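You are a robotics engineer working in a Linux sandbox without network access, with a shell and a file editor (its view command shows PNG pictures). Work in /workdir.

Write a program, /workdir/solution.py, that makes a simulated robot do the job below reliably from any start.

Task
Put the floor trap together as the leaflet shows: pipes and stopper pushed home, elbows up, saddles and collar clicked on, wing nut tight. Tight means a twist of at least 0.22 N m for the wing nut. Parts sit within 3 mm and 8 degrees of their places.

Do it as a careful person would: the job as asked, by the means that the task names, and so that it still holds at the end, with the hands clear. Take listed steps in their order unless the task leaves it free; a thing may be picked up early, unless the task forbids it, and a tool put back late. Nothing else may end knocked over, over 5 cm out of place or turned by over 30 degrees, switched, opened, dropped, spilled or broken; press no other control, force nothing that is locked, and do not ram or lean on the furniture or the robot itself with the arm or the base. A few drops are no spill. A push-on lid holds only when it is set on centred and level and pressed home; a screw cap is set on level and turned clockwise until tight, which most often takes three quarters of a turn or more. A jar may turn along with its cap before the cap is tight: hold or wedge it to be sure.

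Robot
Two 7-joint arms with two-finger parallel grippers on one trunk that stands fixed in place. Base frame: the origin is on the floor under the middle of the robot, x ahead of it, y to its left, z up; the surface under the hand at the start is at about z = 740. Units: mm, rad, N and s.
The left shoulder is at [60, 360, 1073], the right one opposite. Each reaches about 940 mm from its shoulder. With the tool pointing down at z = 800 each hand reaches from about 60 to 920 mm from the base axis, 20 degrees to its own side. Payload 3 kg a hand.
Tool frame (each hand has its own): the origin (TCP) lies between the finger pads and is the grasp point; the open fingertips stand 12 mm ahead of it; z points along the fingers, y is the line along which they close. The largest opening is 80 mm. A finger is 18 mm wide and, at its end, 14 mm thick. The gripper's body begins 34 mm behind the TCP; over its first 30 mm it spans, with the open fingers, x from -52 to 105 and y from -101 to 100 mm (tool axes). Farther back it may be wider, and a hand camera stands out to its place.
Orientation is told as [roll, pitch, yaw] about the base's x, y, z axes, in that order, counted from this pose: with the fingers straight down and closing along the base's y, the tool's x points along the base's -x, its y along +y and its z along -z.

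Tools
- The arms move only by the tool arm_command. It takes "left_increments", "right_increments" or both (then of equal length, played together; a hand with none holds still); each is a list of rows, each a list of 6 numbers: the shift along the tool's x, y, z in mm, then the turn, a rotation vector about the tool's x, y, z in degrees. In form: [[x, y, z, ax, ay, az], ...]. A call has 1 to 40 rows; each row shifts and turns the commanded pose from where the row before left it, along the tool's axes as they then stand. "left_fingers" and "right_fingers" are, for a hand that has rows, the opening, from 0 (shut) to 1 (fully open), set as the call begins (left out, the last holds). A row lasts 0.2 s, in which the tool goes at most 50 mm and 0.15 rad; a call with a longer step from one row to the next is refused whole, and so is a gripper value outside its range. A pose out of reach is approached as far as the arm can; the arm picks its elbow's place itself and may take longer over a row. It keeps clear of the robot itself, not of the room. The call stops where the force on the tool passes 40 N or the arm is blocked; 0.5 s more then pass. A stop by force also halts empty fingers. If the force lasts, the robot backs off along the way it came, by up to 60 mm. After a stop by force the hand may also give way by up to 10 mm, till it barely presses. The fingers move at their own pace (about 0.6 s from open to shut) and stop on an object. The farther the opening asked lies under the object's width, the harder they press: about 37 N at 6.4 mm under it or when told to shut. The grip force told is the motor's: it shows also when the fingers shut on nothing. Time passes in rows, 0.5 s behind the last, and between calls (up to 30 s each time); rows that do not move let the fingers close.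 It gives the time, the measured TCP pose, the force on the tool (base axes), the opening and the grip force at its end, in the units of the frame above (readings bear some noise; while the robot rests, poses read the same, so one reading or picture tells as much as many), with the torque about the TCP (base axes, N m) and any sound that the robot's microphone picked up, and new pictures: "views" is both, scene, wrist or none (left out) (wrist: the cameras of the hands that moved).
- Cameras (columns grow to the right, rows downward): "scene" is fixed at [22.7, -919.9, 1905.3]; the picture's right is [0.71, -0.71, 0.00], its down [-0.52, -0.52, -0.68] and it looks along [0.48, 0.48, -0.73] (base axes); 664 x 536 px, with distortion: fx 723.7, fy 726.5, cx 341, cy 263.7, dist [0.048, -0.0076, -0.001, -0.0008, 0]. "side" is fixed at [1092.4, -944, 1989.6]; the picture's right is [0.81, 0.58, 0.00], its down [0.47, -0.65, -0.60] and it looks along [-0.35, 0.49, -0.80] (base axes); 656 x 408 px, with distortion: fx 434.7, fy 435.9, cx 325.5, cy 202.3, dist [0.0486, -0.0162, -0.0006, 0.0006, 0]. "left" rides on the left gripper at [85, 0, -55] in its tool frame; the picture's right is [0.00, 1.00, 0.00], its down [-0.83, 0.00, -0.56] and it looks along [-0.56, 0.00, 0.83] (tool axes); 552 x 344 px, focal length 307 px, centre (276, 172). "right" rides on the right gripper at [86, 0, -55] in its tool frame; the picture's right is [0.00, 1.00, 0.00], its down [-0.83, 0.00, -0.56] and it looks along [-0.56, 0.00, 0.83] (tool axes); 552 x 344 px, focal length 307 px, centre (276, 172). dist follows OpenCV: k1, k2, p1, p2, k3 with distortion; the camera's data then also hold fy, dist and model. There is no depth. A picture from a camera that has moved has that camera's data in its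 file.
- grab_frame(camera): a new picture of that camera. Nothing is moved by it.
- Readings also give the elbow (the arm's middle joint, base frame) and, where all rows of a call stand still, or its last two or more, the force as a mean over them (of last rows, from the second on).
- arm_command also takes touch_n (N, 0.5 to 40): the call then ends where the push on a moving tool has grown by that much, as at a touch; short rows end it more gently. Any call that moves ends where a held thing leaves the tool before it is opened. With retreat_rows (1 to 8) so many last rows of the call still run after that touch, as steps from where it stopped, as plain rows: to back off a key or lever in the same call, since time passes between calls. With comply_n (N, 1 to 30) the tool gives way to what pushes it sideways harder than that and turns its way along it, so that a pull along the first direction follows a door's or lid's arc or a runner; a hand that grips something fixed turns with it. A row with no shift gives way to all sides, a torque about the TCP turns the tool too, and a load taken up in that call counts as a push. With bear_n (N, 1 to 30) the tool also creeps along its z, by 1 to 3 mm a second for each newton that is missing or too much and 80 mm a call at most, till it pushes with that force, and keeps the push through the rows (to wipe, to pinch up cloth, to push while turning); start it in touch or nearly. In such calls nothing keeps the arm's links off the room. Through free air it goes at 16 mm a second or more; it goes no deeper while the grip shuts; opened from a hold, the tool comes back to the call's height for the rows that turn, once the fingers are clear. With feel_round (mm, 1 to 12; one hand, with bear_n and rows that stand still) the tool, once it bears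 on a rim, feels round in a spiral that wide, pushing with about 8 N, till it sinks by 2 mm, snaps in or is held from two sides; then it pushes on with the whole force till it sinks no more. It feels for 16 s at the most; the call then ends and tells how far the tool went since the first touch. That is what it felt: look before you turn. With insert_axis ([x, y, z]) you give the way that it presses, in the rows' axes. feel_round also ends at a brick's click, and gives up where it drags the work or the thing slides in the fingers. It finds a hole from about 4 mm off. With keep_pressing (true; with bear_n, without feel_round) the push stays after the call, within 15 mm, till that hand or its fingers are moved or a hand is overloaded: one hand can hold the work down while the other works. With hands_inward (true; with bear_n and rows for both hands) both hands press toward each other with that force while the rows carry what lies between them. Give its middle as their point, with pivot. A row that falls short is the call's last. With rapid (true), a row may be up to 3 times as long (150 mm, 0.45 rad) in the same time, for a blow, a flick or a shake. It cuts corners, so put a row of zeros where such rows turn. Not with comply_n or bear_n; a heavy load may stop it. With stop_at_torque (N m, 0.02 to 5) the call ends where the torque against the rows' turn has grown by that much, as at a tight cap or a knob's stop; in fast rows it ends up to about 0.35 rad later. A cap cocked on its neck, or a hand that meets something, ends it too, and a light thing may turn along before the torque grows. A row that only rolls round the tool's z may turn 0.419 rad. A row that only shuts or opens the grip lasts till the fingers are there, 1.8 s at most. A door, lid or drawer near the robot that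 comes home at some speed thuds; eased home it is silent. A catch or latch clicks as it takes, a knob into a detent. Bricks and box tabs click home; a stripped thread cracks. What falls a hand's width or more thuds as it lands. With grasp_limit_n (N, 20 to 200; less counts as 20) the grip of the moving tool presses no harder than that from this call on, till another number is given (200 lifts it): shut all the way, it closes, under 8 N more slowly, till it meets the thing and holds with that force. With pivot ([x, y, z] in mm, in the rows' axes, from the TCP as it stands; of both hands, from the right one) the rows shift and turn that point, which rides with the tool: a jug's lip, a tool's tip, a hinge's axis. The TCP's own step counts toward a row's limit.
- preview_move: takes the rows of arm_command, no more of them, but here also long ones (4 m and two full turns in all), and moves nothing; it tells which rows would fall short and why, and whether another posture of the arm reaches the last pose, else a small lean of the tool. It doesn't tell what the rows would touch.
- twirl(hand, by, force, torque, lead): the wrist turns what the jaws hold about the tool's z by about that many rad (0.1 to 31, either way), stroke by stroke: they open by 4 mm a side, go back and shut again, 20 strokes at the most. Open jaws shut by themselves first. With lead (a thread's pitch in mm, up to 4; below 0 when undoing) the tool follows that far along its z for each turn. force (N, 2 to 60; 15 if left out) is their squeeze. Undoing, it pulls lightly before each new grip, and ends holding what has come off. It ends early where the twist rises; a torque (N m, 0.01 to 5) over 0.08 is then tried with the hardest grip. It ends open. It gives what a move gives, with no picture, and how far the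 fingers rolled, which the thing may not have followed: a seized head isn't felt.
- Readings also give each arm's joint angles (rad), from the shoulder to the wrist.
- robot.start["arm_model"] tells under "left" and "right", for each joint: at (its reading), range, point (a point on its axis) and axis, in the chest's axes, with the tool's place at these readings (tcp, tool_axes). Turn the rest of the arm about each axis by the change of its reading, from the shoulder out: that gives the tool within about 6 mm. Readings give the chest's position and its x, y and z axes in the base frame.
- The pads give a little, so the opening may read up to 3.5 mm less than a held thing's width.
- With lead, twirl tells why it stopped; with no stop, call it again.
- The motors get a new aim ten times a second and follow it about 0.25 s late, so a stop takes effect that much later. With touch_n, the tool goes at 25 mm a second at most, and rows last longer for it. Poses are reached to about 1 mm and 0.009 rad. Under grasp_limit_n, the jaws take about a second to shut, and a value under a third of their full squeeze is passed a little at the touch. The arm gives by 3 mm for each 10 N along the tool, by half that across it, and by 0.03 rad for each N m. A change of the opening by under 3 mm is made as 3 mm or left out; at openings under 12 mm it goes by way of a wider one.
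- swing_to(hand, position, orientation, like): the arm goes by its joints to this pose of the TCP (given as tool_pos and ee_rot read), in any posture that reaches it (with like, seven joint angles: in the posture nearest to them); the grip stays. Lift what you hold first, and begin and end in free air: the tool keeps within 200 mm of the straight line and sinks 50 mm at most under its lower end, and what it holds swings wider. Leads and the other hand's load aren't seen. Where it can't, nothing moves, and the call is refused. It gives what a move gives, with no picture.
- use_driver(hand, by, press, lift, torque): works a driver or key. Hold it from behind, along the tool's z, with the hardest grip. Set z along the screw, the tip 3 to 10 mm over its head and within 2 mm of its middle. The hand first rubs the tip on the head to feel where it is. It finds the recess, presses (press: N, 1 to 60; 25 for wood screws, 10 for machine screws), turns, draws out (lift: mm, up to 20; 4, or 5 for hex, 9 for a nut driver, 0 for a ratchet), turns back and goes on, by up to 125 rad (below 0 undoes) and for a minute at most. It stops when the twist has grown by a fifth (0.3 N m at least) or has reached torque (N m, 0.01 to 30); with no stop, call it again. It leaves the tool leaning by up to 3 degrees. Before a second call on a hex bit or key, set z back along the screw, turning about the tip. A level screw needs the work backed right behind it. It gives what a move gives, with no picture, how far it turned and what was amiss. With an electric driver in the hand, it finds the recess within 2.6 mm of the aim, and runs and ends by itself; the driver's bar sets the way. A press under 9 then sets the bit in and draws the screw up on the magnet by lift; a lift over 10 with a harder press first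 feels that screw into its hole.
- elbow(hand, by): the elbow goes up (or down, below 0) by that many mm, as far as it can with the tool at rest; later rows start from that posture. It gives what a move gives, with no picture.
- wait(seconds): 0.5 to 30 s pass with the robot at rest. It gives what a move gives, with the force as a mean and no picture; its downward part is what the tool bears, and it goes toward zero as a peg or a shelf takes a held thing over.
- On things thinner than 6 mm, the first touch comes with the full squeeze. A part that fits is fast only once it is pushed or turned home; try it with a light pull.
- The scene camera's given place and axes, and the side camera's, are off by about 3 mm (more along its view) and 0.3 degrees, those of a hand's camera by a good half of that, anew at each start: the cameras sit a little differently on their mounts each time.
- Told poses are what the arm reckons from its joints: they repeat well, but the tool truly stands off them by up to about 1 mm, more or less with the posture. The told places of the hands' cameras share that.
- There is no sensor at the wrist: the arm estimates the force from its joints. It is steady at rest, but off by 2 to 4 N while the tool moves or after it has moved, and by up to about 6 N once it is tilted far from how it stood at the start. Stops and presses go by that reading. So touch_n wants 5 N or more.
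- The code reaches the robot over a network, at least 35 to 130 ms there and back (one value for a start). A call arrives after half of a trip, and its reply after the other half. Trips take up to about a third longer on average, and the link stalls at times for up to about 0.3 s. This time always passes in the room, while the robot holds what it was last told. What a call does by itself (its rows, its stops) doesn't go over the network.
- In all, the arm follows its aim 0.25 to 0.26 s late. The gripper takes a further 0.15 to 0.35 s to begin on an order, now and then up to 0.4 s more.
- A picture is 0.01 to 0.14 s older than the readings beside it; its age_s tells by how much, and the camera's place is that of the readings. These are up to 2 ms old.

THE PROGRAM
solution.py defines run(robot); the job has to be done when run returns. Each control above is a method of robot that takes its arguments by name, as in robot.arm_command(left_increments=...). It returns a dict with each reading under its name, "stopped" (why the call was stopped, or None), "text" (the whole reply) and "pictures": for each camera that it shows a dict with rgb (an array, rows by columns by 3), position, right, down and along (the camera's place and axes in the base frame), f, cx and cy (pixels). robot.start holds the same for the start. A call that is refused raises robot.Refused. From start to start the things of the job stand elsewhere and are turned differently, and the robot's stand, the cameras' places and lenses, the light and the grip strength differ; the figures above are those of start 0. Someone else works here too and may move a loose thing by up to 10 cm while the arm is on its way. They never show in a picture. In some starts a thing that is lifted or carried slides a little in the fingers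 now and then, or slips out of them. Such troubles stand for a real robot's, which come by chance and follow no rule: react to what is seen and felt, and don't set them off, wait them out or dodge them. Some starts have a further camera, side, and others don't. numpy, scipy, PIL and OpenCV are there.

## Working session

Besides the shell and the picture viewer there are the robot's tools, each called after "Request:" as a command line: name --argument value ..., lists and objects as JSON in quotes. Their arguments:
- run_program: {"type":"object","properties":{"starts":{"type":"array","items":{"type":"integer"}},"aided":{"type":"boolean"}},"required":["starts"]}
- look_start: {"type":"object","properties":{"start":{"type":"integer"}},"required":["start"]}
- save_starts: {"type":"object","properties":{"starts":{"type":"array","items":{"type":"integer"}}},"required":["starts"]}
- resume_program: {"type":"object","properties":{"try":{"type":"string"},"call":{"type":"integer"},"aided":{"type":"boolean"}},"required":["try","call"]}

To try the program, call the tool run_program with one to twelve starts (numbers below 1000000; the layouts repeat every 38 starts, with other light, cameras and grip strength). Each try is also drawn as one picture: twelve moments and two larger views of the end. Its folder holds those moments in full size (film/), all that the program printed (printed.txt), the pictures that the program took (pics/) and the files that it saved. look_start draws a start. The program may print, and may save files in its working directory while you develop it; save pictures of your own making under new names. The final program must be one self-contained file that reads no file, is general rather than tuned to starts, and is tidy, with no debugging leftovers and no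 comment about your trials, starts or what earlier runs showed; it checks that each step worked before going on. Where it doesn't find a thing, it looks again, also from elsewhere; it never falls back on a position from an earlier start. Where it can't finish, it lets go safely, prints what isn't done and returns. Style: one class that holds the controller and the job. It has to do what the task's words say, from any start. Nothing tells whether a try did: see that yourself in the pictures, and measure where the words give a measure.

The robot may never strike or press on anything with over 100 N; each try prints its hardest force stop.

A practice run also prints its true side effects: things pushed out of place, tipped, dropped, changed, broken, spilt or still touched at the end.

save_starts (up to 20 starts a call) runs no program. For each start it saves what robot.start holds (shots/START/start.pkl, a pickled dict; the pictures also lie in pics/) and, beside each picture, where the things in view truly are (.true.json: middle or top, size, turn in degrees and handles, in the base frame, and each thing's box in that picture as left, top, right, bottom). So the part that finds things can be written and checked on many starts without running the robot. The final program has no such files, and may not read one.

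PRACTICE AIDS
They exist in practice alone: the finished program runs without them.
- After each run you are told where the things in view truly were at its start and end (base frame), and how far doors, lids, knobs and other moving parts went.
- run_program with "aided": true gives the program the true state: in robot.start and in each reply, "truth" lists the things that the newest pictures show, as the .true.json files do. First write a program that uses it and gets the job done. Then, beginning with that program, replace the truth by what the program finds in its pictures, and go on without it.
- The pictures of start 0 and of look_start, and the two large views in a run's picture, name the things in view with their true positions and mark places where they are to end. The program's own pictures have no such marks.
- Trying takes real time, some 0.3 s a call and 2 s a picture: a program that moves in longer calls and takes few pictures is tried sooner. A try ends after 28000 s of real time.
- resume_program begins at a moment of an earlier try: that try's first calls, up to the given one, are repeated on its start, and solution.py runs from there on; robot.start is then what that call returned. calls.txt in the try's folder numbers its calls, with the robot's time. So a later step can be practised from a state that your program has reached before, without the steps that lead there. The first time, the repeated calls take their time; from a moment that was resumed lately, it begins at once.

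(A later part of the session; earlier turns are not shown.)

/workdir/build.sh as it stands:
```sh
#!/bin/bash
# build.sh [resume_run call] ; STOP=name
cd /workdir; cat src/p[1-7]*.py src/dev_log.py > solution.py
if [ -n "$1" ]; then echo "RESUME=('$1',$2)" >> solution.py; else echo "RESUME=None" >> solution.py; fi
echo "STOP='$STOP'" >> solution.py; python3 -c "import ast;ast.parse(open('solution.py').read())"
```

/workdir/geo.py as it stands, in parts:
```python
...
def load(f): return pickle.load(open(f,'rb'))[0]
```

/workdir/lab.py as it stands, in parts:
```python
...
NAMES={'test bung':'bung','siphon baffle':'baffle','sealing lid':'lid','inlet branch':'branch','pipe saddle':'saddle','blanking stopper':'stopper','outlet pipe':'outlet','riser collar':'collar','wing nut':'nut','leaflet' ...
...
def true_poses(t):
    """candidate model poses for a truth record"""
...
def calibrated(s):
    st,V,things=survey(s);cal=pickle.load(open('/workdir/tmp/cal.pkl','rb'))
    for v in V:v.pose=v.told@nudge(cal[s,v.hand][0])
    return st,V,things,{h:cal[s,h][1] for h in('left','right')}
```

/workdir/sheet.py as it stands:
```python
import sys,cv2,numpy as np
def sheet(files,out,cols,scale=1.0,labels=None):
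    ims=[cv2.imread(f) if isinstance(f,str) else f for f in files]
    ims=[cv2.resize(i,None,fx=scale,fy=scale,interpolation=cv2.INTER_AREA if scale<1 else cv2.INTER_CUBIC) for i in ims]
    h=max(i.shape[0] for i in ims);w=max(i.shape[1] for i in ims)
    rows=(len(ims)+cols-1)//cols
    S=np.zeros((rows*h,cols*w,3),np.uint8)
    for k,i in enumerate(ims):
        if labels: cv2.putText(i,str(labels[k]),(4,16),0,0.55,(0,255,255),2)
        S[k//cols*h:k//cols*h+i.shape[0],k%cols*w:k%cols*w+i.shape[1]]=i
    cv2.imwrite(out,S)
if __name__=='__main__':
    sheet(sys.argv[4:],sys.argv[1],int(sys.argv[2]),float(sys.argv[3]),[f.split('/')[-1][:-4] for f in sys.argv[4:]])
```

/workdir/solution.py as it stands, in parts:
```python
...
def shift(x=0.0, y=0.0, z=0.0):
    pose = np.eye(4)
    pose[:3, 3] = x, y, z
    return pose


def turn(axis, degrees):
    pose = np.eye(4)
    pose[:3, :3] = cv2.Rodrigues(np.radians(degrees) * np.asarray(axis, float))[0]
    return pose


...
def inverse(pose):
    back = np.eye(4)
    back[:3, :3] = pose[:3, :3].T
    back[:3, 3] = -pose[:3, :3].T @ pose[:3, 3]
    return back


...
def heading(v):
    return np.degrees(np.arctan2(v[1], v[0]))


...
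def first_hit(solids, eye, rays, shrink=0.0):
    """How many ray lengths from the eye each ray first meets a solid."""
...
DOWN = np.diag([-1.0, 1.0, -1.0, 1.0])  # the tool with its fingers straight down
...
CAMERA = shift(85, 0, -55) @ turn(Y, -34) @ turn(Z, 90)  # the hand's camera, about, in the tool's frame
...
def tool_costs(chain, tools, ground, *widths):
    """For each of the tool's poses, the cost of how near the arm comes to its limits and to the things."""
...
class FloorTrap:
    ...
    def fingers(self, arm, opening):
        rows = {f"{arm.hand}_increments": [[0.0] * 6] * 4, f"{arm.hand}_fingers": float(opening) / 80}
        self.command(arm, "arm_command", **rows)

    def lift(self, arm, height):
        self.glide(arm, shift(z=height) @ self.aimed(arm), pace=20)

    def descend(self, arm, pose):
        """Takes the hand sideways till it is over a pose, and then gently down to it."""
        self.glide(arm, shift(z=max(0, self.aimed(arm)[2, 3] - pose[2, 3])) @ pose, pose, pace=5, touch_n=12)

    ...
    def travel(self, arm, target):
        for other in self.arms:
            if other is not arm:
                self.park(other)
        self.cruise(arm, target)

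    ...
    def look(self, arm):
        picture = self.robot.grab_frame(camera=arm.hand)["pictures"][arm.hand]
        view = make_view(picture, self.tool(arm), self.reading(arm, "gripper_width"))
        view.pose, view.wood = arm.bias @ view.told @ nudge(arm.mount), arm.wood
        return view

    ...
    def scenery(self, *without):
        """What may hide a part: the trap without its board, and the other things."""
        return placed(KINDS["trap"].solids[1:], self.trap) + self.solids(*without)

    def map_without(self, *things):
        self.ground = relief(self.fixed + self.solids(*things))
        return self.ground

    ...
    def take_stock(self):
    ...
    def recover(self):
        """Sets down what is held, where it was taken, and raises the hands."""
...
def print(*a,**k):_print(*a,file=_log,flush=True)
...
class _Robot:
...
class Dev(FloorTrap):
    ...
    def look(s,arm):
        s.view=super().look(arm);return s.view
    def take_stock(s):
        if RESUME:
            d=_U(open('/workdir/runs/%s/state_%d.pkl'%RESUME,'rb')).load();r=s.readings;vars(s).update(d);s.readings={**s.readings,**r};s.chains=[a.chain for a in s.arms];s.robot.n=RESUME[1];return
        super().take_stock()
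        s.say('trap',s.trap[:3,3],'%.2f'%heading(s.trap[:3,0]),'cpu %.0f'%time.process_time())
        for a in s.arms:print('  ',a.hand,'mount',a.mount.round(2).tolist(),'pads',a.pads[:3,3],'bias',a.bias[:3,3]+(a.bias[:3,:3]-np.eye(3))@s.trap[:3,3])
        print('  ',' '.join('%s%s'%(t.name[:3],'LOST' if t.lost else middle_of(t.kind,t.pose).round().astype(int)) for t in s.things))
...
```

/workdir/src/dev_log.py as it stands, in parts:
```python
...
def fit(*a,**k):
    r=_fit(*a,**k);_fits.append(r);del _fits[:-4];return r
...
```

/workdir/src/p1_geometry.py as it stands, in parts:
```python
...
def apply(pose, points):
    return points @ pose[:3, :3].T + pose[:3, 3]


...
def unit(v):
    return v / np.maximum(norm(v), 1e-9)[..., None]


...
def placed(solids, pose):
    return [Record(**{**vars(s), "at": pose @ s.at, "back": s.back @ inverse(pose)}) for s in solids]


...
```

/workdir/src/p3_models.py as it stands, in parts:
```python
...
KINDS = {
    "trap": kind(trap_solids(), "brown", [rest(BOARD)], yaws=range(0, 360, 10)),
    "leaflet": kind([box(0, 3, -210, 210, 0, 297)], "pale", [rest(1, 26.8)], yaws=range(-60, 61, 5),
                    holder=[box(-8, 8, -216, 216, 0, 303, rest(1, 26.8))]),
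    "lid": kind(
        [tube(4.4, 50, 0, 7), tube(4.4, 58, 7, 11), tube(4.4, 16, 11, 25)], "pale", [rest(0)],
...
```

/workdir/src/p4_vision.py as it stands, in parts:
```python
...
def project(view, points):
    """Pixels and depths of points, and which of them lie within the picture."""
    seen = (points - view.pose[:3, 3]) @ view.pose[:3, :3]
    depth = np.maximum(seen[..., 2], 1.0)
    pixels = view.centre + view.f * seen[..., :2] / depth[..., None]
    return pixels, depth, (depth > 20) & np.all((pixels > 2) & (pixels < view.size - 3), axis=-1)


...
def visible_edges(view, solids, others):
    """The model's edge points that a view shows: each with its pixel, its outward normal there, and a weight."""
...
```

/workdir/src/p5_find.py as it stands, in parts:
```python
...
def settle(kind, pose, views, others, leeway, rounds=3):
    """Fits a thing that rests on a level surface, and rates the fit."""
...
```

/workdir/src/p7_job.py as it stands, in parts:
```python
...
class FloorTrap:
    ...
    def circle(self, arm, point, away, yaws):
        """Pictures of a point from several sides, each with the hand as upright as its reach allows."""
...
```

```bash
cd /workdir; export OMP_NUM_THREADS=1; cat > t17.py <<'E'
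from lab import *
name=sys.argv[1];half=float(sys.argv[2]);ims=[]
for s in (0,1,10,12,17,21):
    st,V,things,traps=calibrated(s)
    for t in things:
        if NAMES.get(t['name'])!=name: continue
        k=KINDS[name];pose=true_poses(t)[0]
        c=apply(pose,np.array([float(a) for a in sys.argv[3].split(',')]))
        for v in V:
            px,d,ins=project(v,c)
            ray=unit(c-v.pose[:3,3])
            if ins and d<330 and abs(ray[2])<0.85 and (np.abs(px-v.centre)/v.centre).max()<0.8: ims.append((abs(ray[2])*300+d,v,pose,c,s))
ims.sort(key=lambda a:a[0]);out=[]
for _,v,pose,c,s in ims[:8]:
    k=KINDS[name];f=settle(k,pose,[v],[],1.5);px,d,_=project(v,c);h=half*v.f/d;size=300;sc=size/2/h
    up=unit(project(v,c+Z)[0]-px);R=np.array([[-up[1],up[0]],[-up[0],-up[1]]])*sc
    M=np.c_[R,size/2-R@px];im=cv2.warpAffine(np.clip(v.rgb-12,0,255).astype(np.uint8)[...,::-1].copy(),M,(size,size),flags=cv2.INTER_CUBIC);im2=im.copy()
    for p in visible_edges(v,placed(k.solids,f.pose),[]).pixels: cv2.circle(im2,tuple(((M@np.r_[p,1])*16).astype(int)),14,(0,255,0),-1,cv2.LINE_AA,4)
    out.append(np.vstack([im,im2]))
cv2.imwrite('tmp/a.png',np.vstack([np.hstack(out[:4]),np.hstack(out[4:8])]))
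E
python3 t17.py branch 55 -15,0,5
```

```text
Traceback (most recent call last):
  File "/workdir/t17.py", line 20, in <module>
    cv2.imwrite('tmp/a.png',np.vstack([np.hstack(out[:4]),np.hstack(out[4:8])]))
                                       ~~~~~~~~~^^^^^^^^^
ValueError: need at least one array to concatenate
```

View /workdir/tmp/a.png

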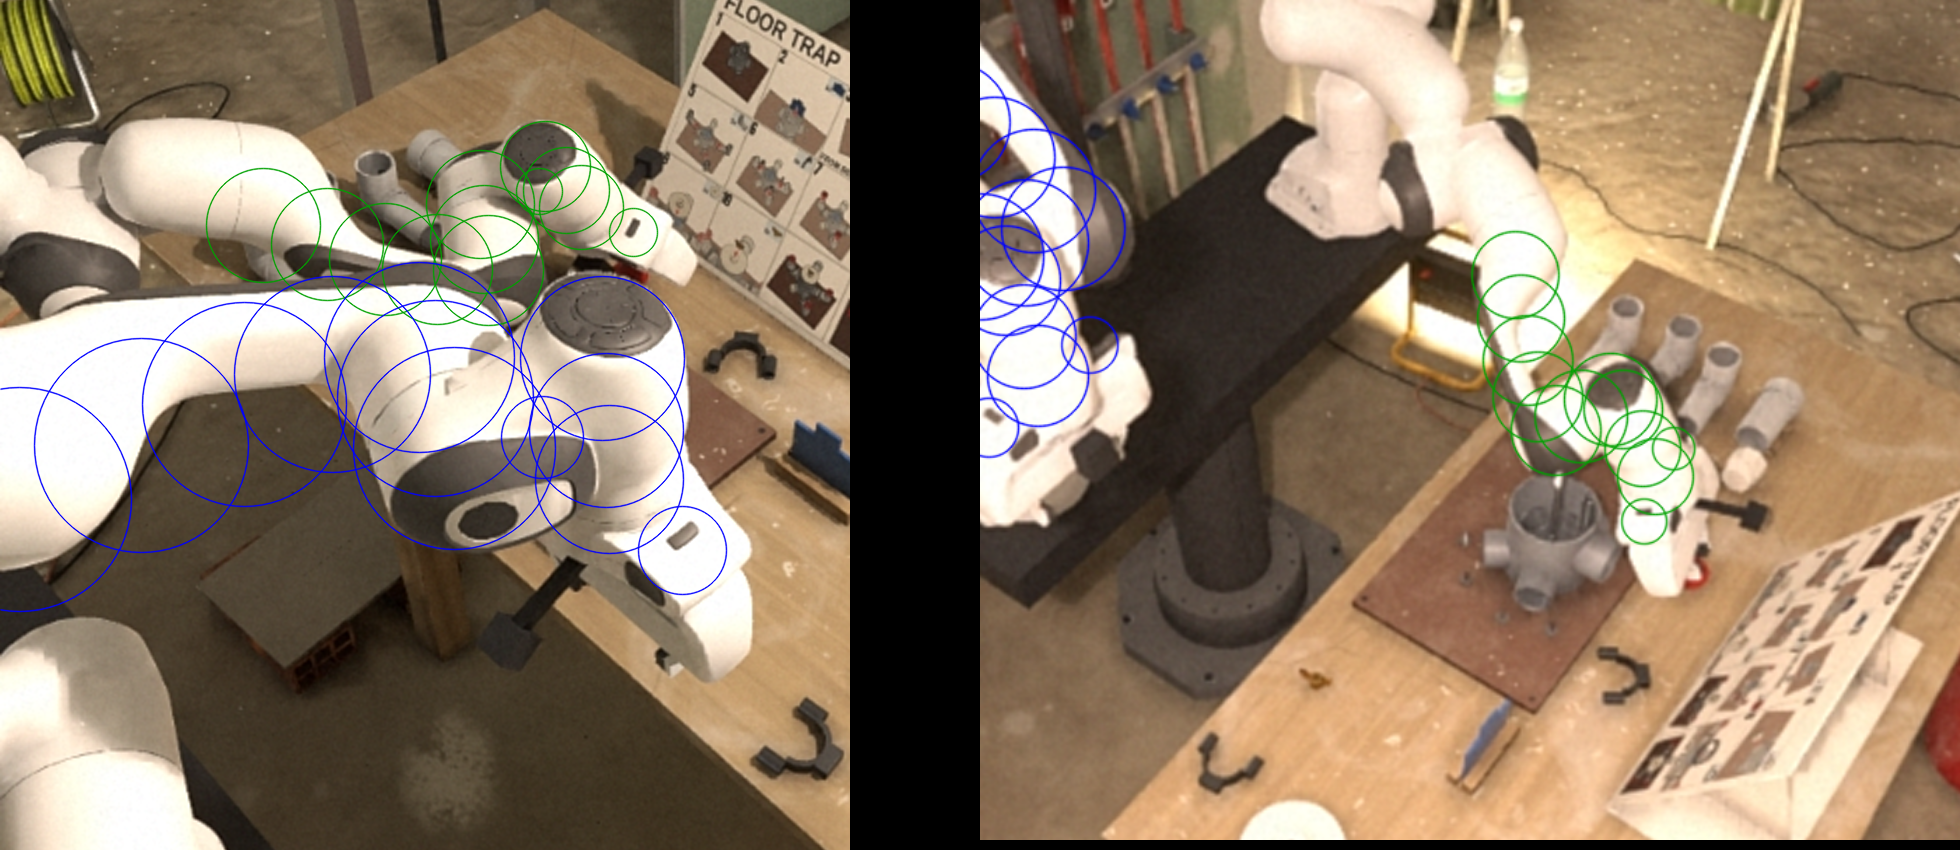

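```bash
cd /workdir; export OMP_NUM_THREADS=1; sed -i 's/if ins and d<330 and abs(ray\[2\])<0.85 and (np.abs(px-v.centre)\/v.centre).max()<0.8/if ins and d<450 and (np.abs(px-v.centre)\/v.centre).max()<0.9/; s/abs(ray\[2\])\*300+d/abs(ray[2])*600+d/' t17.py; python3 t17.py branch 55 -15,0,5
```

```text
Traceback (most recent call last):
  File "/workdir/t17.py", line 15, in <module>
    k=KINDS[name];f=settle(k,pose,[v],[],1.5);px,d,_=project(v,c);h=half*v.f/d;size=300;sc=size/2/h
                    ~~~~~~^^^^^^^^^^^^^^^^^^^
  File "/workdir/src/p5_find.py", line 129, in settle
    found.score = found.quality + 0.5 * contrast(placed(kind.solids, found.pose), kind.colour, views, others)
                                        ~~~~~~~~^^^^^^^^^^^^^^^^^^^^^^^^^^^^^^^^^^^^^^^^^^^^^^^^^^^^^^^^^^^^^
  File "/workdir/src/p5_find.py", line 105, in contrast
    gains.append(sample(likeness(view, colour), edges.pixels[rim, None] + steps) @ [1, -1])
                        ~~~~~~~~^^^^^^^^^^^^^^
  File "/workdir/src/p5_find.py", line 32, in likeness
    tone = tones(view.rgb) - view.wood
                             ^^^^^^^^^
AttributeError: 'types.SimpleNamespace' object has no attribute 'wood'
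```

View /workdir/tmp/a.png

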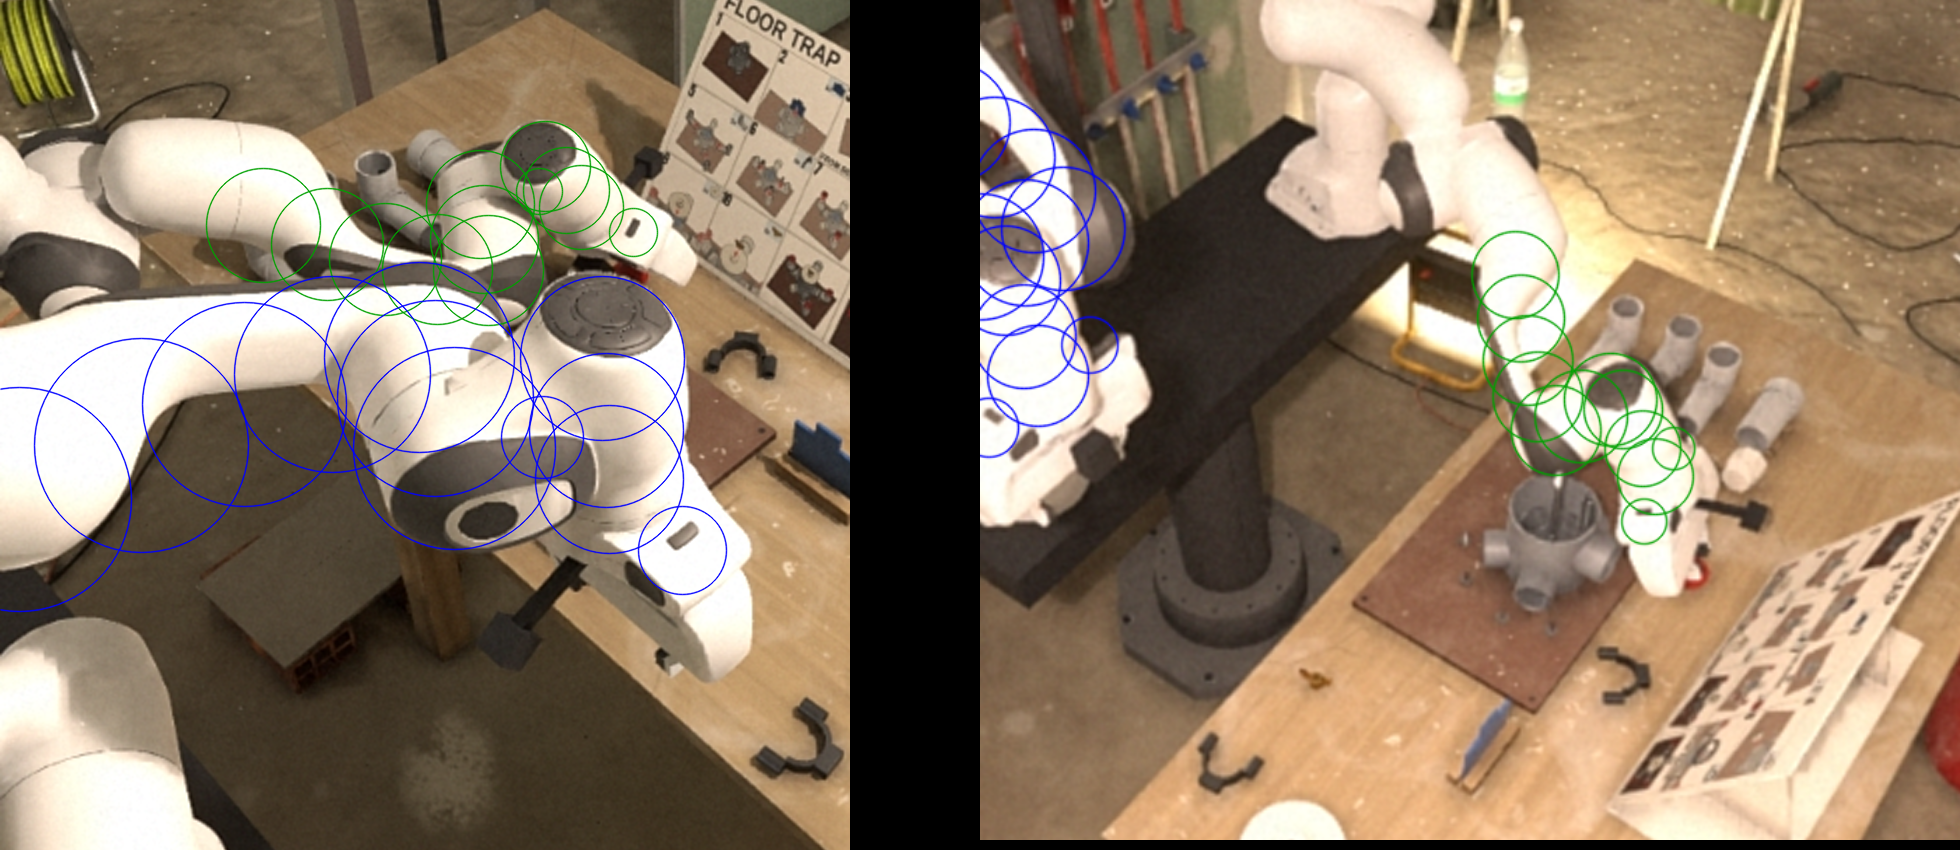

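```bash
cd /workdir; export OMP_NUM_THREADS=1; rm tmp/a.png; sed -i 's/f=settle(k,pose,\[v\],\[\],1.5)/f=fit(k.solids,pose,shift(*c),[1.5,1.5,0,0,0,2],[v])/' t17.py; python3 t17.py branch 55 -15,0,5; ls tmp/a.png
```

```text
tmp/a.png
```

View /workdir/tmp/a.png

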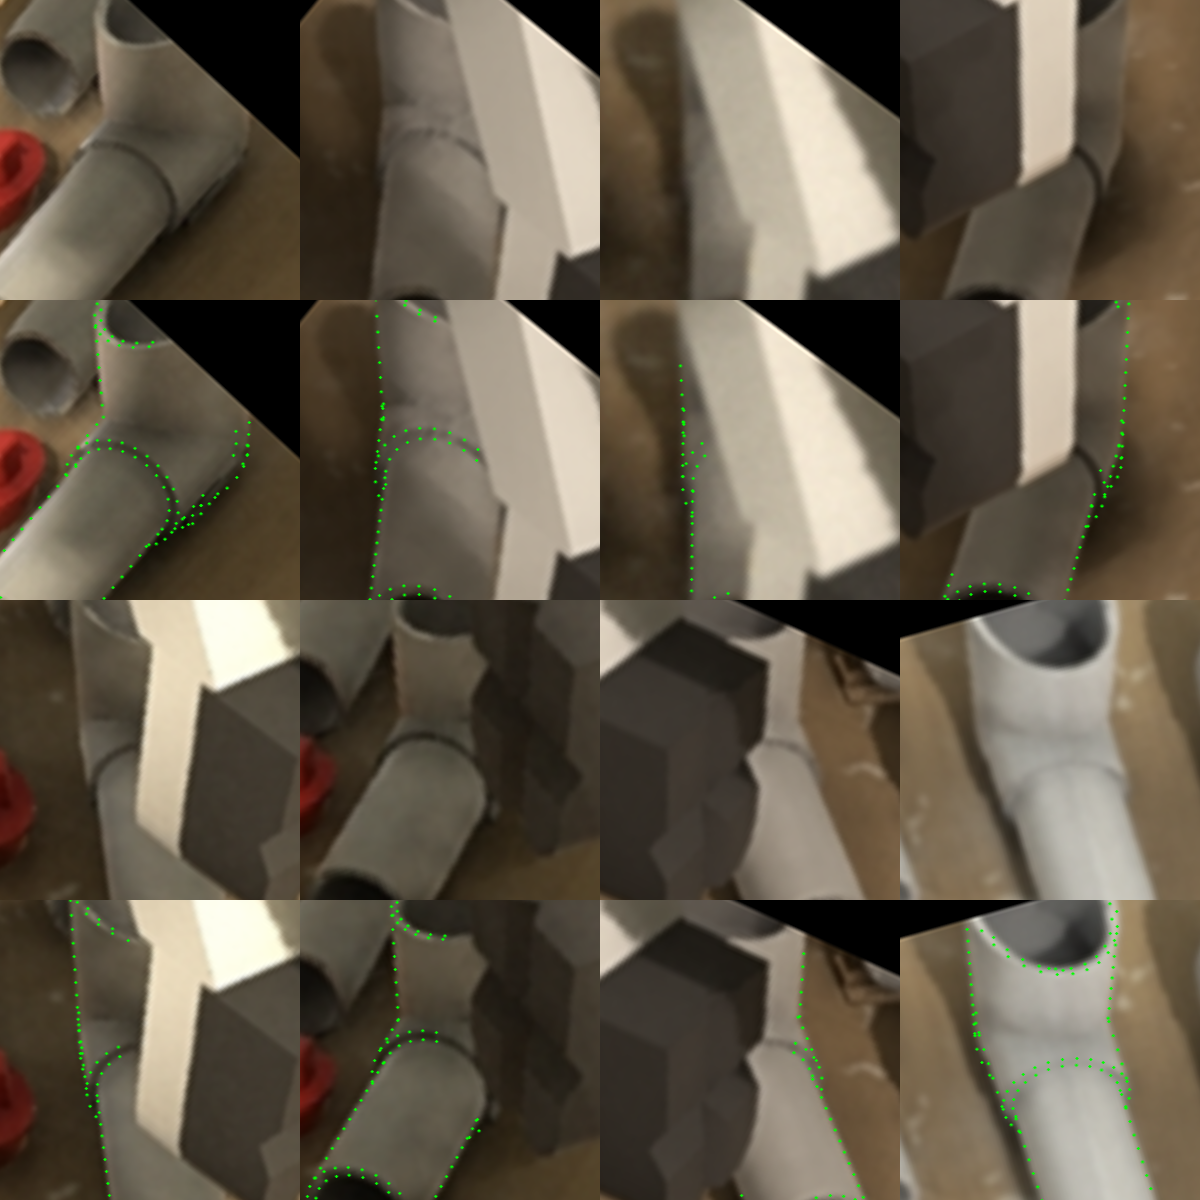

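```bash
cd /workdir/runs/018_start0; grep -v "enter" log.txt | cut -c1-150 | sed -n '91,175p'
```

```text
   seen [-0.2 -0.7  0.2] q0.59 w 47.2
   held [-3.8 -0.3 -5.6  1.1  2.2  0.5] q 0.47/128 0.62/122
   seat [-0.1 -0.4 -0.3] q0.48/220
   held [ 0.2 -0.3 -0.3  0.1 -0.3  0.4] q 0.72/132 0.73/130
   seat [-0.1 -0.5  0. ] q0.48/184
   ahead 3.8
   #607 arm_command l [ 567.7 -172.4  798.8] F[-18 -13   4] T0.38 w47.2  heard: snap
   push True calls 12 F [-18.1 -12.8   3.9] ahead -3.5
   verify [-0.8  0.8 -0.1 -0.4  0.1 -0.1] q0.59/209
#611 t1082 TAKE saddle r [ 860. -169.  748.] cost 17.2 w16 lean 14>14 sw [0. 0.] [ 611. -440.  748.]
   seen [-0.4 -1.4  0.6] q0.42 w 14.4
   held [-0.7 -0.   1.4  0.2  0.1  0.2] q 0.70/221 0.70/221
   #628 arm_command r [ 619.6 -472.4  757.7] F[-1 -2 -1] T0.13 w14.4 row 12 (right): F changed by as much as was asked; the commanded pose now lies on
#631 t1126 TAKE saddle r [ 640. -440.  748.] cost 11.8 w28 lean 26>65 sw [0. 0.] [ 840. -440.  740.]
   seen [ 2.  -1.   0.4] q0.51 w 27.0
   held [-8.9 -0.   7.6  0.   9.7 -0.1] q 0.45/70 0.88/72
#651 t1173 TAKE saddle r [ 840. -440.  769.] cost 0.8 w28 lean 10>10 sw [0. 0.] home
   seen [0. 0. 0.] q0.14 w 40.0
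Trying again: the saddle is not where it was.
#673 t1213 find_lost 4 sad(array([ 830., -439.,  769.]), array([0., 0., 1.]))
#673 t1213 TAKE saddle r [ 830. -439.  769.] cost 0.8 w28 lean 10>10 sw [0. 0.] home
   seen [-0.3 -0.1  0.7] q0.51 w 27.0
   held [-0.9  0.3  0.9 -0.1 -0.3  0.4] q 0.49/314 0.50/314
   seat [-0.   0.4 -0.3] q0.56/303
   held [-0.6 -0.   0.1 -0.1 -0.4 -0.3] q 0.38/309 0.38/305
   seat [-0.2  0.4 -0. ] q0.62/325
   ahead 2.8
   #699 arm_command r [ 727.4 -178.7  815.1] F[-5 -2 15] T0.14 w27.0  heard: snap
   push True calls 7 F [-5.4 -1.5 14.7] ahead -0.4
   verify [-1.  -0.1 -1.2 -0.2  0.3  0.1] q0.45/186
#703 t1261 TAKE saddle r [ 806. -554.  748.] cost 16.7 w28 lean 4>4 sw [0. 0.] [605.  46. 760.]
   seen [-0.4  0.2  0. ] q0.39 w 27.0
   held [-1.3  0.2  1.5  0.   0.2 -0.2] q 0.61/440 0.62/440
   #719 arm_command r [560.1  71.6 768.8] F[ 0  0 -1] T0.21 w27.0 row 11 (right): F changed by as much as was asked; the commanded pose now lies on th
#722 t1299 TAKE saddle l [580.  60. 760.] cost 11.8 w28 lean 26>65 sw [0. 0.] [580. 400. 740.]
   seen [-1.1 -0.7 -0.4] q0.45 w 27.0
   held [-4.6 -0.   1.6 -0.   8.2  0.1] q 0.65/59 0.92/67
#743 t1342 TAKE saddle l [580. 400. 769.] cost 0.8 w28 lean 10>10 sw [0. 0.] home
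   seen [   8.    -0.6 -179.7] q0.45 w 40.2
Trying again: the saddle lies otherwise than was thought.
#749 t1355 TAKE saddle l [588. 399. 769.] cost 0.8 w28 lean 10>10 sw [0. 0.] home
   seen [-0.   0.  -0.2] q0.49 w 27.0
   held [-1.4  1.6  0.5 -1.   0.  -0.4] q 0.48/297 0.48/297
   seat [ 0.2 -0.2 -0.3] q0.55/352
   held [ 0.1  0.1  0.3  0.3  0.  -0.4] q 0.43/302 0.44/305
   seat [ 0.2  0.  -0.4] q0.57/350
   ahead 2.3
   #776 arm_command l [728.   21.  814.2] F[-10   1  14] T-0.05 w27.0  heard: snap
   push True calls 8 F [-9.8  0.8 14.3] ahead -0.4
   verify [-0.4 -0.2 -0.  -0.8  1.3 -0.4] q0.49/140
#780 t1397 TAKE saddle r [ 548. -543.  748.] cost 11.8 w28 lean 26>65 sw [0. 0.] [ 580. -480.  740.]
   seen [-0.4 -0.4  0. ] q0.52 w 27.0
   held [-4.2  0.   5.  -0.1  9.4  0.1] q 0.57/52 0.89/67
#802 t1441 TAKE saddle r [ 580. -480.  769.] cost 0.8 w28 lean 10>10 sw [0. 0.] home
   seen [  7.7   0.6 179. ] q0.48 w 40.0
Trying again: the saddle lies otherwise than was thought.
#808 t1455 TAKE saddle r [ 588. -479.  769.] cost 0.8 w28 lean 10>10 sw [0. 0.] home
   seen [-0.1 -0.  -0.1] q0.52 w 27.0
   held [ 0.8 -0.1  0.1  0.2  0.  -0.1] q 0.56/317 0.56/316
   seat [ 0.1 -0.1  0.1] q0.56/362
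   held [ 0.6  0.2 -0.1 -0.1 -1.2 -0.3] q 0.42/310 0.42/305
   seat [-0.1 -0.1 -0.1] q0.51/334
   ahead 2.8
   #832 arm_command r [ 613.2 -140.2  814.5] F[-2 -2 14] T0.11 w27.0  heard: snap
   push True calls 7 F [-2.5 -2.4 13.5] ahead -0.4
   verify [-0.4 -0.2 -0.2 -0.3  0.4  0.3] q0.48/189
#836 t1497 TAKE bung r [668. 167. 756.] cost 0.9 w12 lean 10>10 sw [0. 0.] home
   seen [-0.1 -0.3  0.1] q0.61 w 11.2
   held [-1.4 -0.8 -0.4  0.1 -0.1 -0.4] q 0.47/166 0.52/160
   seat [-0.6 -0.3 -0.3] q0.55/222
   held [-0.8 -0.2 -1.8 -0.   0.7  0. ] q 0.47/163 0.54/164
   seat [-0.4  0.3  0.1] q0.51/327
Trying again: the bung does not go in.
   held [ 0.1  1.5 -0.4 -0.4 -0.5  0.5] q 0.46/166 0.52/165
   #885 arm_command r [668.  165.6 773.6] F[1 0 0] T0.09 w11.2 row 11 (right): F changed by as much as was asked; the commanded pose now lies on the r
#888 t1580 TAKE bung r [668. 167. 756.] cost 0.9 w12 lean 10>10 sw [0. 0.] home
   seen [-0.2 -0.6  0.2] q0.60 w 11.0
   held [-1.4 -0.6 -0.4  0.3 -0.1 -0.5] q 0.51/166 0.52/167
   seat [-0.5 -0.  -0.4] q0.55/228
   held [-0.2 -0.4 -0.8  0.1  0.  -0.1] q 0.45/167 0.49/165
   seat [-0.4  0.1  0.1] q0.50/330
Trying again: the bung does not go in.
   held [ 0.6  1.4 -0.  -0.3 -0.3  0.7] q 0.48/170 0.48/168
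   #937 arm_command r [668.4 165.9 775.1] F[ 0 -1 -1] T-0.04 w11.0 row 12 (right): F changed by as much as was asked; the commanded pose now lies on t
#940 t1662 TAKE bung r [668. 166. 756.] cost 0.9 w12 lean 10>10 sw [0. 0.] home
```

```bash
cd /workdir/runs/018_start0; python3 -c "
import cv2,numpy as np
n=['d0646_held_saddle','d0738_held_saddle','d0687_held_saddle','d0626_held_saddle','d0851_held_bung','d0717_held_saddle']
ims=[cv2.resize(cv2.imread(a+'.jpg'),None,fx=0.8,fy=0.8) for a in n]
cv2.imwrite('/workdir/tmp/a.png',np.vstack([np.hstack(ims[i:i+2]) for i in (0,2,4)]))"
```

```text
(no output)
```

View /workdir/tmp/a.png

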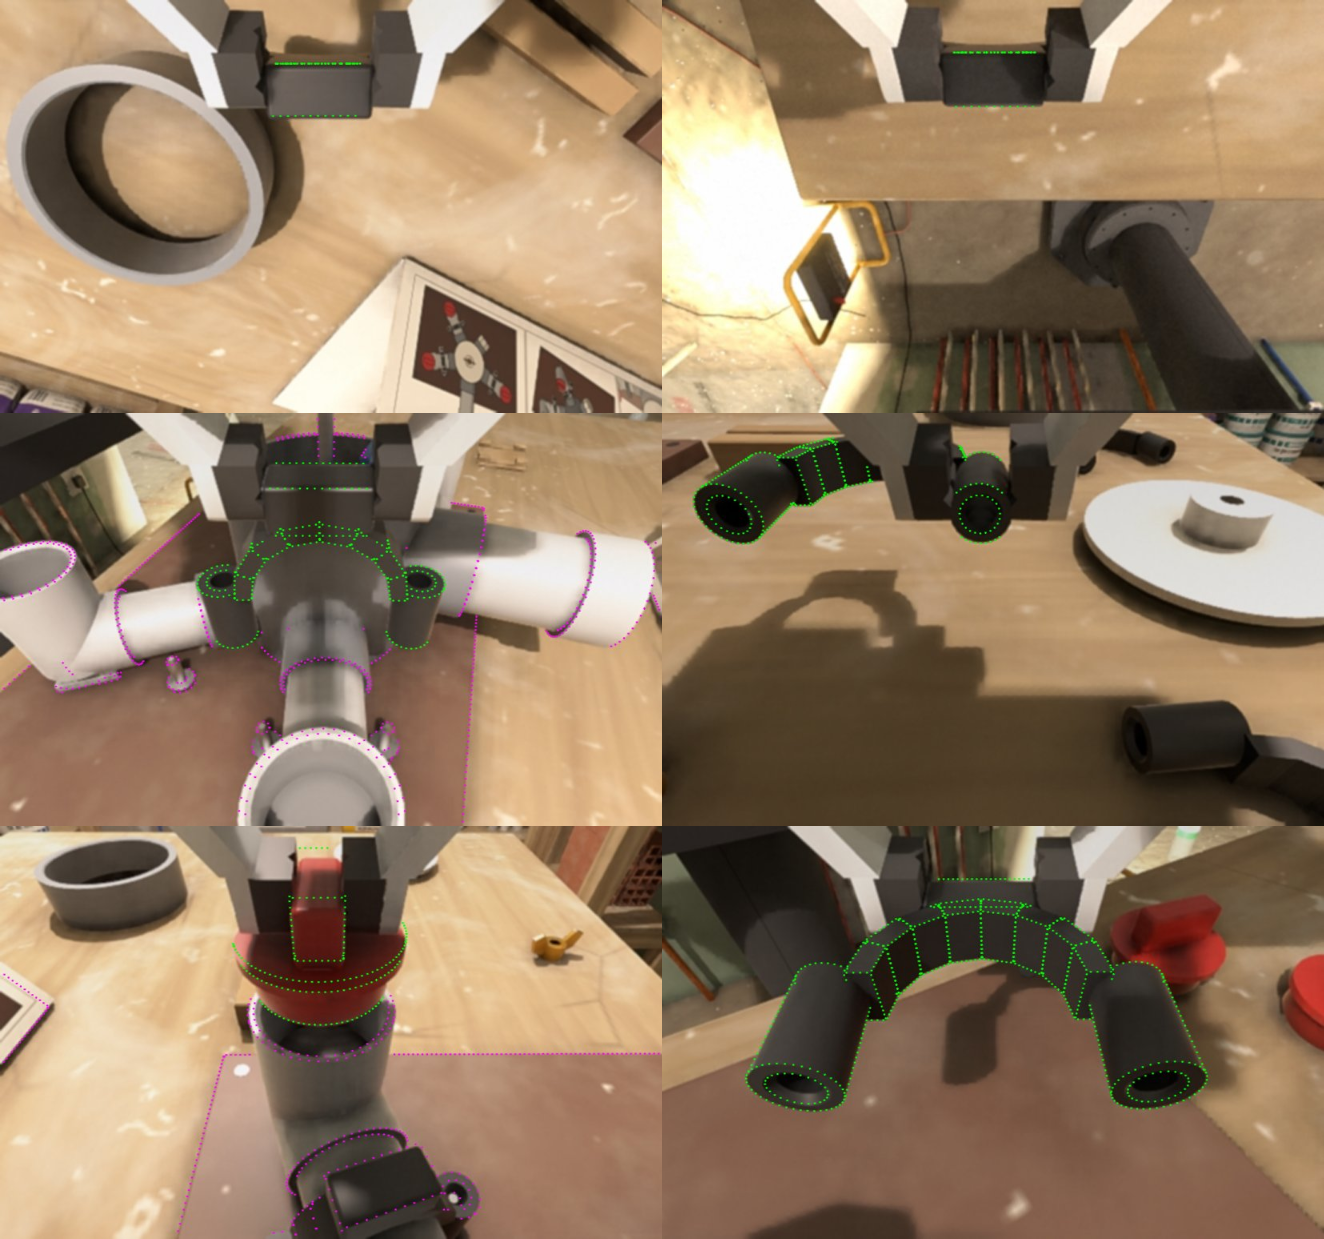

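```bash
cd /workdir; export OMP_NUM_THREADS=1; cat > src/dev_inspect.py <<'E'
def run(robot):
    d=Dev(_Robot(robot));d.take_stock();d.map_without();out=[]
    for arm in d.arms: d.fingers(arm,80)
    for name,local,azs in (('branch',(0,0,0),(0,90,-90,45)),('bung',(0,0,15),(0,90,180,270)),('saddle',(0,0,25),(0,90,180,270)),('nut',(0,0,10),(0,90,180,270)),('lid',(0,0,10),(0,180)),('collar',(0,0,15),(0,180))):
        for az in azs:
            best=None
            for t in d.things:
                if t.name!=name or not t.loose: continue
                p=apply(t.pose,np.array(local,float));y0=heading(t.pose[:3,0] if abs(t.pose[2,0])<.8 else t.pose[:3,2])
                C=[(el,shift(*(p+dist*apply(turn(Z,y0+az+da)@turn(Y,-el),X)))@turn(Z,y0+az+da+180)@turn(Y,-lean)@DOWN@shift(-85,0,55),da,dist) for el in(3,8,14,22,30) for lean in(15,25,35,45) for da in(0,15,-15) for dist in((150,180) if name in('lid','collar','branch') else (125,150))]
                C=[c for c in C if abs((q:=apply(inverse(c[1]@CAMERA),p))[1]/q[2])<.42]
                T=np.array([c[1] for c in C])
                for arm in d.arms:
                    cost=tool_costs(arm.chain,T,d.ground+3,np.full(len(T),80.))+np.array([c[0]/3+abs(c[2])/8+c[3]/30 for c in C])
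                    cost+=np.array([50*(first_hit(d.scenery(t),(e:=(c[1]@CAMERA)[:3,3]),(p-e)[None])[0]<1) for c in C])
                    k=cost.argmin()
                    if np.isfinite(cost[k]) and (best is None or cost[k]<best[0]):best=cost[k],arm,T[k],t,C[k][0],p
            if best is None or best[0]>22:print(name,az,'none');continue
            c,arm,tool,t,el,p=best;print(name,az,arm.hand,'%.1f'%c,el)
            try:
                d.travel(arm,shift(z=70)@tool);d.descend(arm,tool);v=d.look(arm);out.append((name,t.pose,p,v));d.lift(arm,70)
            except Setback as e:print(e);d.recover()
    pickle.dump([(n,pose,p,{**vars(v),'fingers':[]}) for n,pose,p,v in out],open('inspect.pkl','wb'))
E
./build.sh 016_start0 237; cat src/dev_inspect.py >> solution.py
```

```text
(no output)
```

Request:
resume_program --try "016_start0" --call 237

```text
start 0: the program ran to its end; ended at 829 s after 133 calls; force stops 0; side effects: none; picture: runs/019_start0/film.png
truly, at the start (base frame, mm): test bung middle [559.0, 162.0, 756.0], turned 79.0 degrees; test bung middle [852.0, 9.0, 756.0], turned -167.0 degrees; test bung middle [668.0, 167.0, 756.0], turned -107.0 degrees; siphon baffle middle [782.0, -355.0, 787.0], turned -90.0 degrees; sealing lid middle [676.0, -575.0, 752.0], turned 77.0 degrees; inlet branch middle [571.0, 292.0, 777.0], turned 179.0 degrees; pipe saddle middle [548.0, -542.0, 748.0], turned -84.0 degrees; inlet branch middle [653.0, 303.0, 777.0], turned 173.0 degrees; pipe saddle middle [807.0, -554.0, 748.0], turned 20.0 degrees; inlet branch middle [730.0, 283.0, 777.0], turned -178.0 degrees; pipe saddle middle [860.0, -169.0, 748.0], turned 36.0 degrees; blanking stopper middle [832.0, 193.0, 763.0],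 turned 178.0 degrees; outlet pipe middle [818.0, 295.0, 772.0], turned -180.0 degrees; riser collar middle [939.0, -485.0, 759.0], turned 171.0 degrees; wing nut middle [564.0, -389.0, 750.0], turned 14.0 degrees
truly, at the end (base frame, mm): test bung middle [559.0, 162.0, 756.0], turned 79.0 degrees; test bung middle [620.0, 202.0, 757.0], turned -41.0 degrees; test bung middle [668.0, 167.0, 756.0], turned -107.0 degrees; siphon baffle middle [719.0, -80.0, 830.0], turned 90.0 degrees; sealing lid middle [676.0, -575.0, 752.0], turned 77.0 degrees; inlet branch middle [571.0, 292.0, 777.0], turned 179.0 degrees; pipe saddle middle [548.0, -542.0, 748.0], turned -84.0 degrees; inlet branch middle [653.0, 303.0, 777.0], turned 173.0 degrees; pipe saddle middle [807.0, -554.0, 748.0], turned 20.0 degrees; inlet branch middle [730.0, 283.0, 777.0], turned -178.0 degrees; pipe saddle middle [860.0, -169.0, 748.0], turned 36.0 degrees; blanking stopper middle [630.0, -33.0, 777.0], turned -126.0 degrees; outlet pipe middle [804.0, -80.0, 814.0], turned 90.0 degrees; riser collar middle [939.0, -485.0, 759.0], turned 171.0 degrees; wing nut middle [564.0, -389.0, 750.0], turned 14.0 degrees; leaflet middle [1028.0, -122.0, 873.0], turned -91.0 degrees
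```

```bash
cd /workdir; export OMP_NUM_THREADS=1; cat runs/019_start0/log.txt | cut -c1-150 | tr '\n' ';'; cat > t18.py <<'E'
from lab import *
D=pickle.load(open('runs/019_start0/inspect.pkl','rb'));out=[];half=float(sys.argv[2]);size=int(sys.argv[3]) if len(sys.argv)>3 else 420
for name,pose,c,v in D:
    if name not in sys.argv[1].split(','):continue
    v=Record(**v);k=KINDS[name];f=fit(k.solids,pose,shift(*c),[1,1,.3,0,0,1],[v]);print(name,f.moved,f.quality)
    px,d,_=project(v,c);h=half*v.f/d;sc=size/2/h
    up=unit(project(v,c+Z)[0]-px);R=np.array([[-up[1],up[0]],[-up[0],-up[1]]])*sc
    M=np.c_[R,size/2-R@px];im=cv2.warpAffine((np.clip((v.rgb-12)/255,0,1)**.7*255).astype(np.uint8)[...,::-1].copy(),M,(size,size),flags=cv2.INTER_CUBIC);im2=im.copy()
    for p in visible_edges(v,placed(k.solids,f.pose),[]).pixels: cv2.circle(im2,tuple(((M@np.r_[p,1])*16).astype(int)),16,(0,255,0),-1,cv2.LINE_AA,4)
    out.append(np.vstack([im,im2]))
cv2.imwrite('tmp/a.png',np.hstack(out))
E
rm tmp/a.png; python3 t18.py branch 45
```

```text
branch 0 left 6.1 3;branch 90 right 6.2 3;branch -90 left 12.3 22;branch 45 left 6.0 3;bung 0 right 8.9 14;bung 90 right 7.0 8;bung 180 right 8.8 14;bung 270 left 7.2 8;saddle 0 right 8.2 8;saddle 90 right 8.9 14;saddle 180 right 9.9 14;saddle 270 right 8.9 14;nut 0 right 7.4 8;nut 90 left 9.5 14;nut 180 right 8.9 14;nut 270 right 8.3 8;lid 0 right 9.8 14;lid 180 right 8.1 8;collar 0 none;collar 180 right 7.7 8;branch [ 0.18  0.46 -0.52  0.    0.    0.17] 0.3459744693136105
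branch [1.26 0.43 0.21 0.   0.   0.05] 0.3876771385411543
branch [-0.97 -0.4   0.12  0.    0.    0.84] 0.4576058658188735
branch [ 0.77 -1.39  0.15  0.    0.   -0.4 ] 0.3964563386208792
```

View /workdir/tmp/a.png

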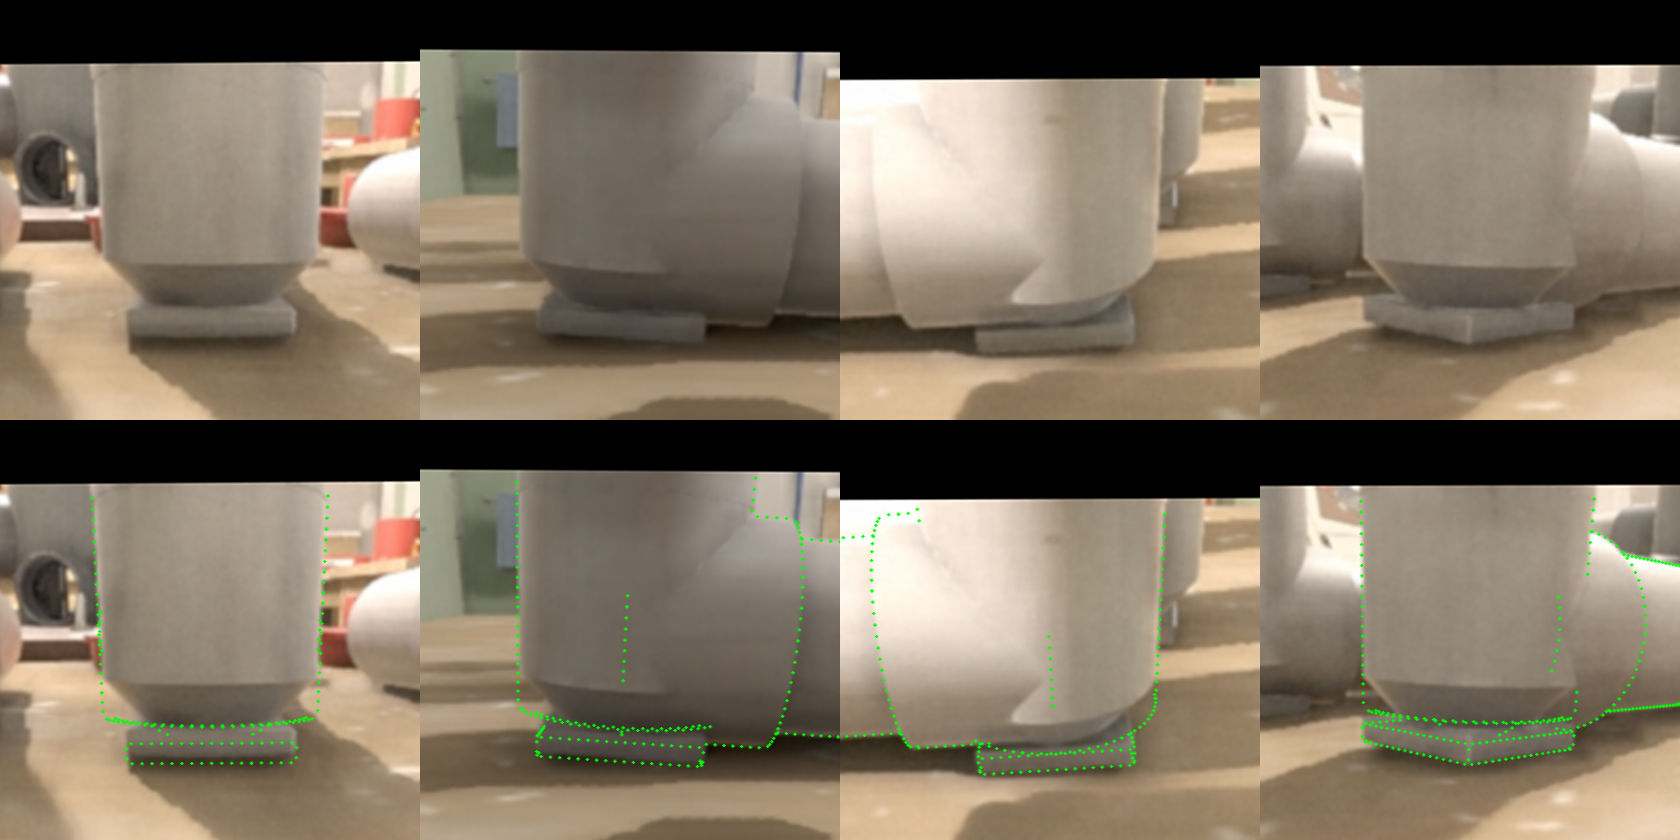

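```bash
cd /workdir; export OMP_NUM_THREADS=1; python3 t18.py bung 30; cp tmp/a.png tmp/b.png; python3 t18.py nut 26;  cp tmp/a.png tmp/c.png; python3 t18.py saddle 45
```

```text
bung [-0.06 -0.14 -0.22  0.    0.   -0.19] 0.5325707432219434
bung [-0.16  0.62 -0.13  0.    0.   -0.  ] 0.5478582583300388
bung [ 0.35  0.26 -0.33  0.    0.   -0.46] 0.4792227500288315
bung [-0.54 -0.37 -0.5   0.    0.    0.13] 0.3952335367018651
nut [-0.24  0.51 -0.22  0.    0.    0.12] 0.5837878865203597
nut [ 0.64  0.39 -0.37  0.    0.    0.12] 0.559943819585611
nut [ 0.12  0.61 -0.12  0.    0.   -0.68] 0.6576587663786706
nut [ 0.11 -0.35 -0.21  0.    0.   -0.04] 0.5400738568533353
saddle [-0.42  0.65 -0.51  0.    0.   -0.33] 0.5554337434308678
saddle [-0.19 -0.22 -0.16  0.    0.   -0.06] 0.4815906475634948
saddle [-0.14 -0.22 -0.62  0.    0.    0.17] 0.5672775001261267
saddle [-0.05  0.24 -0.33  0.    0.    0.07] 0.5389605036507817
```

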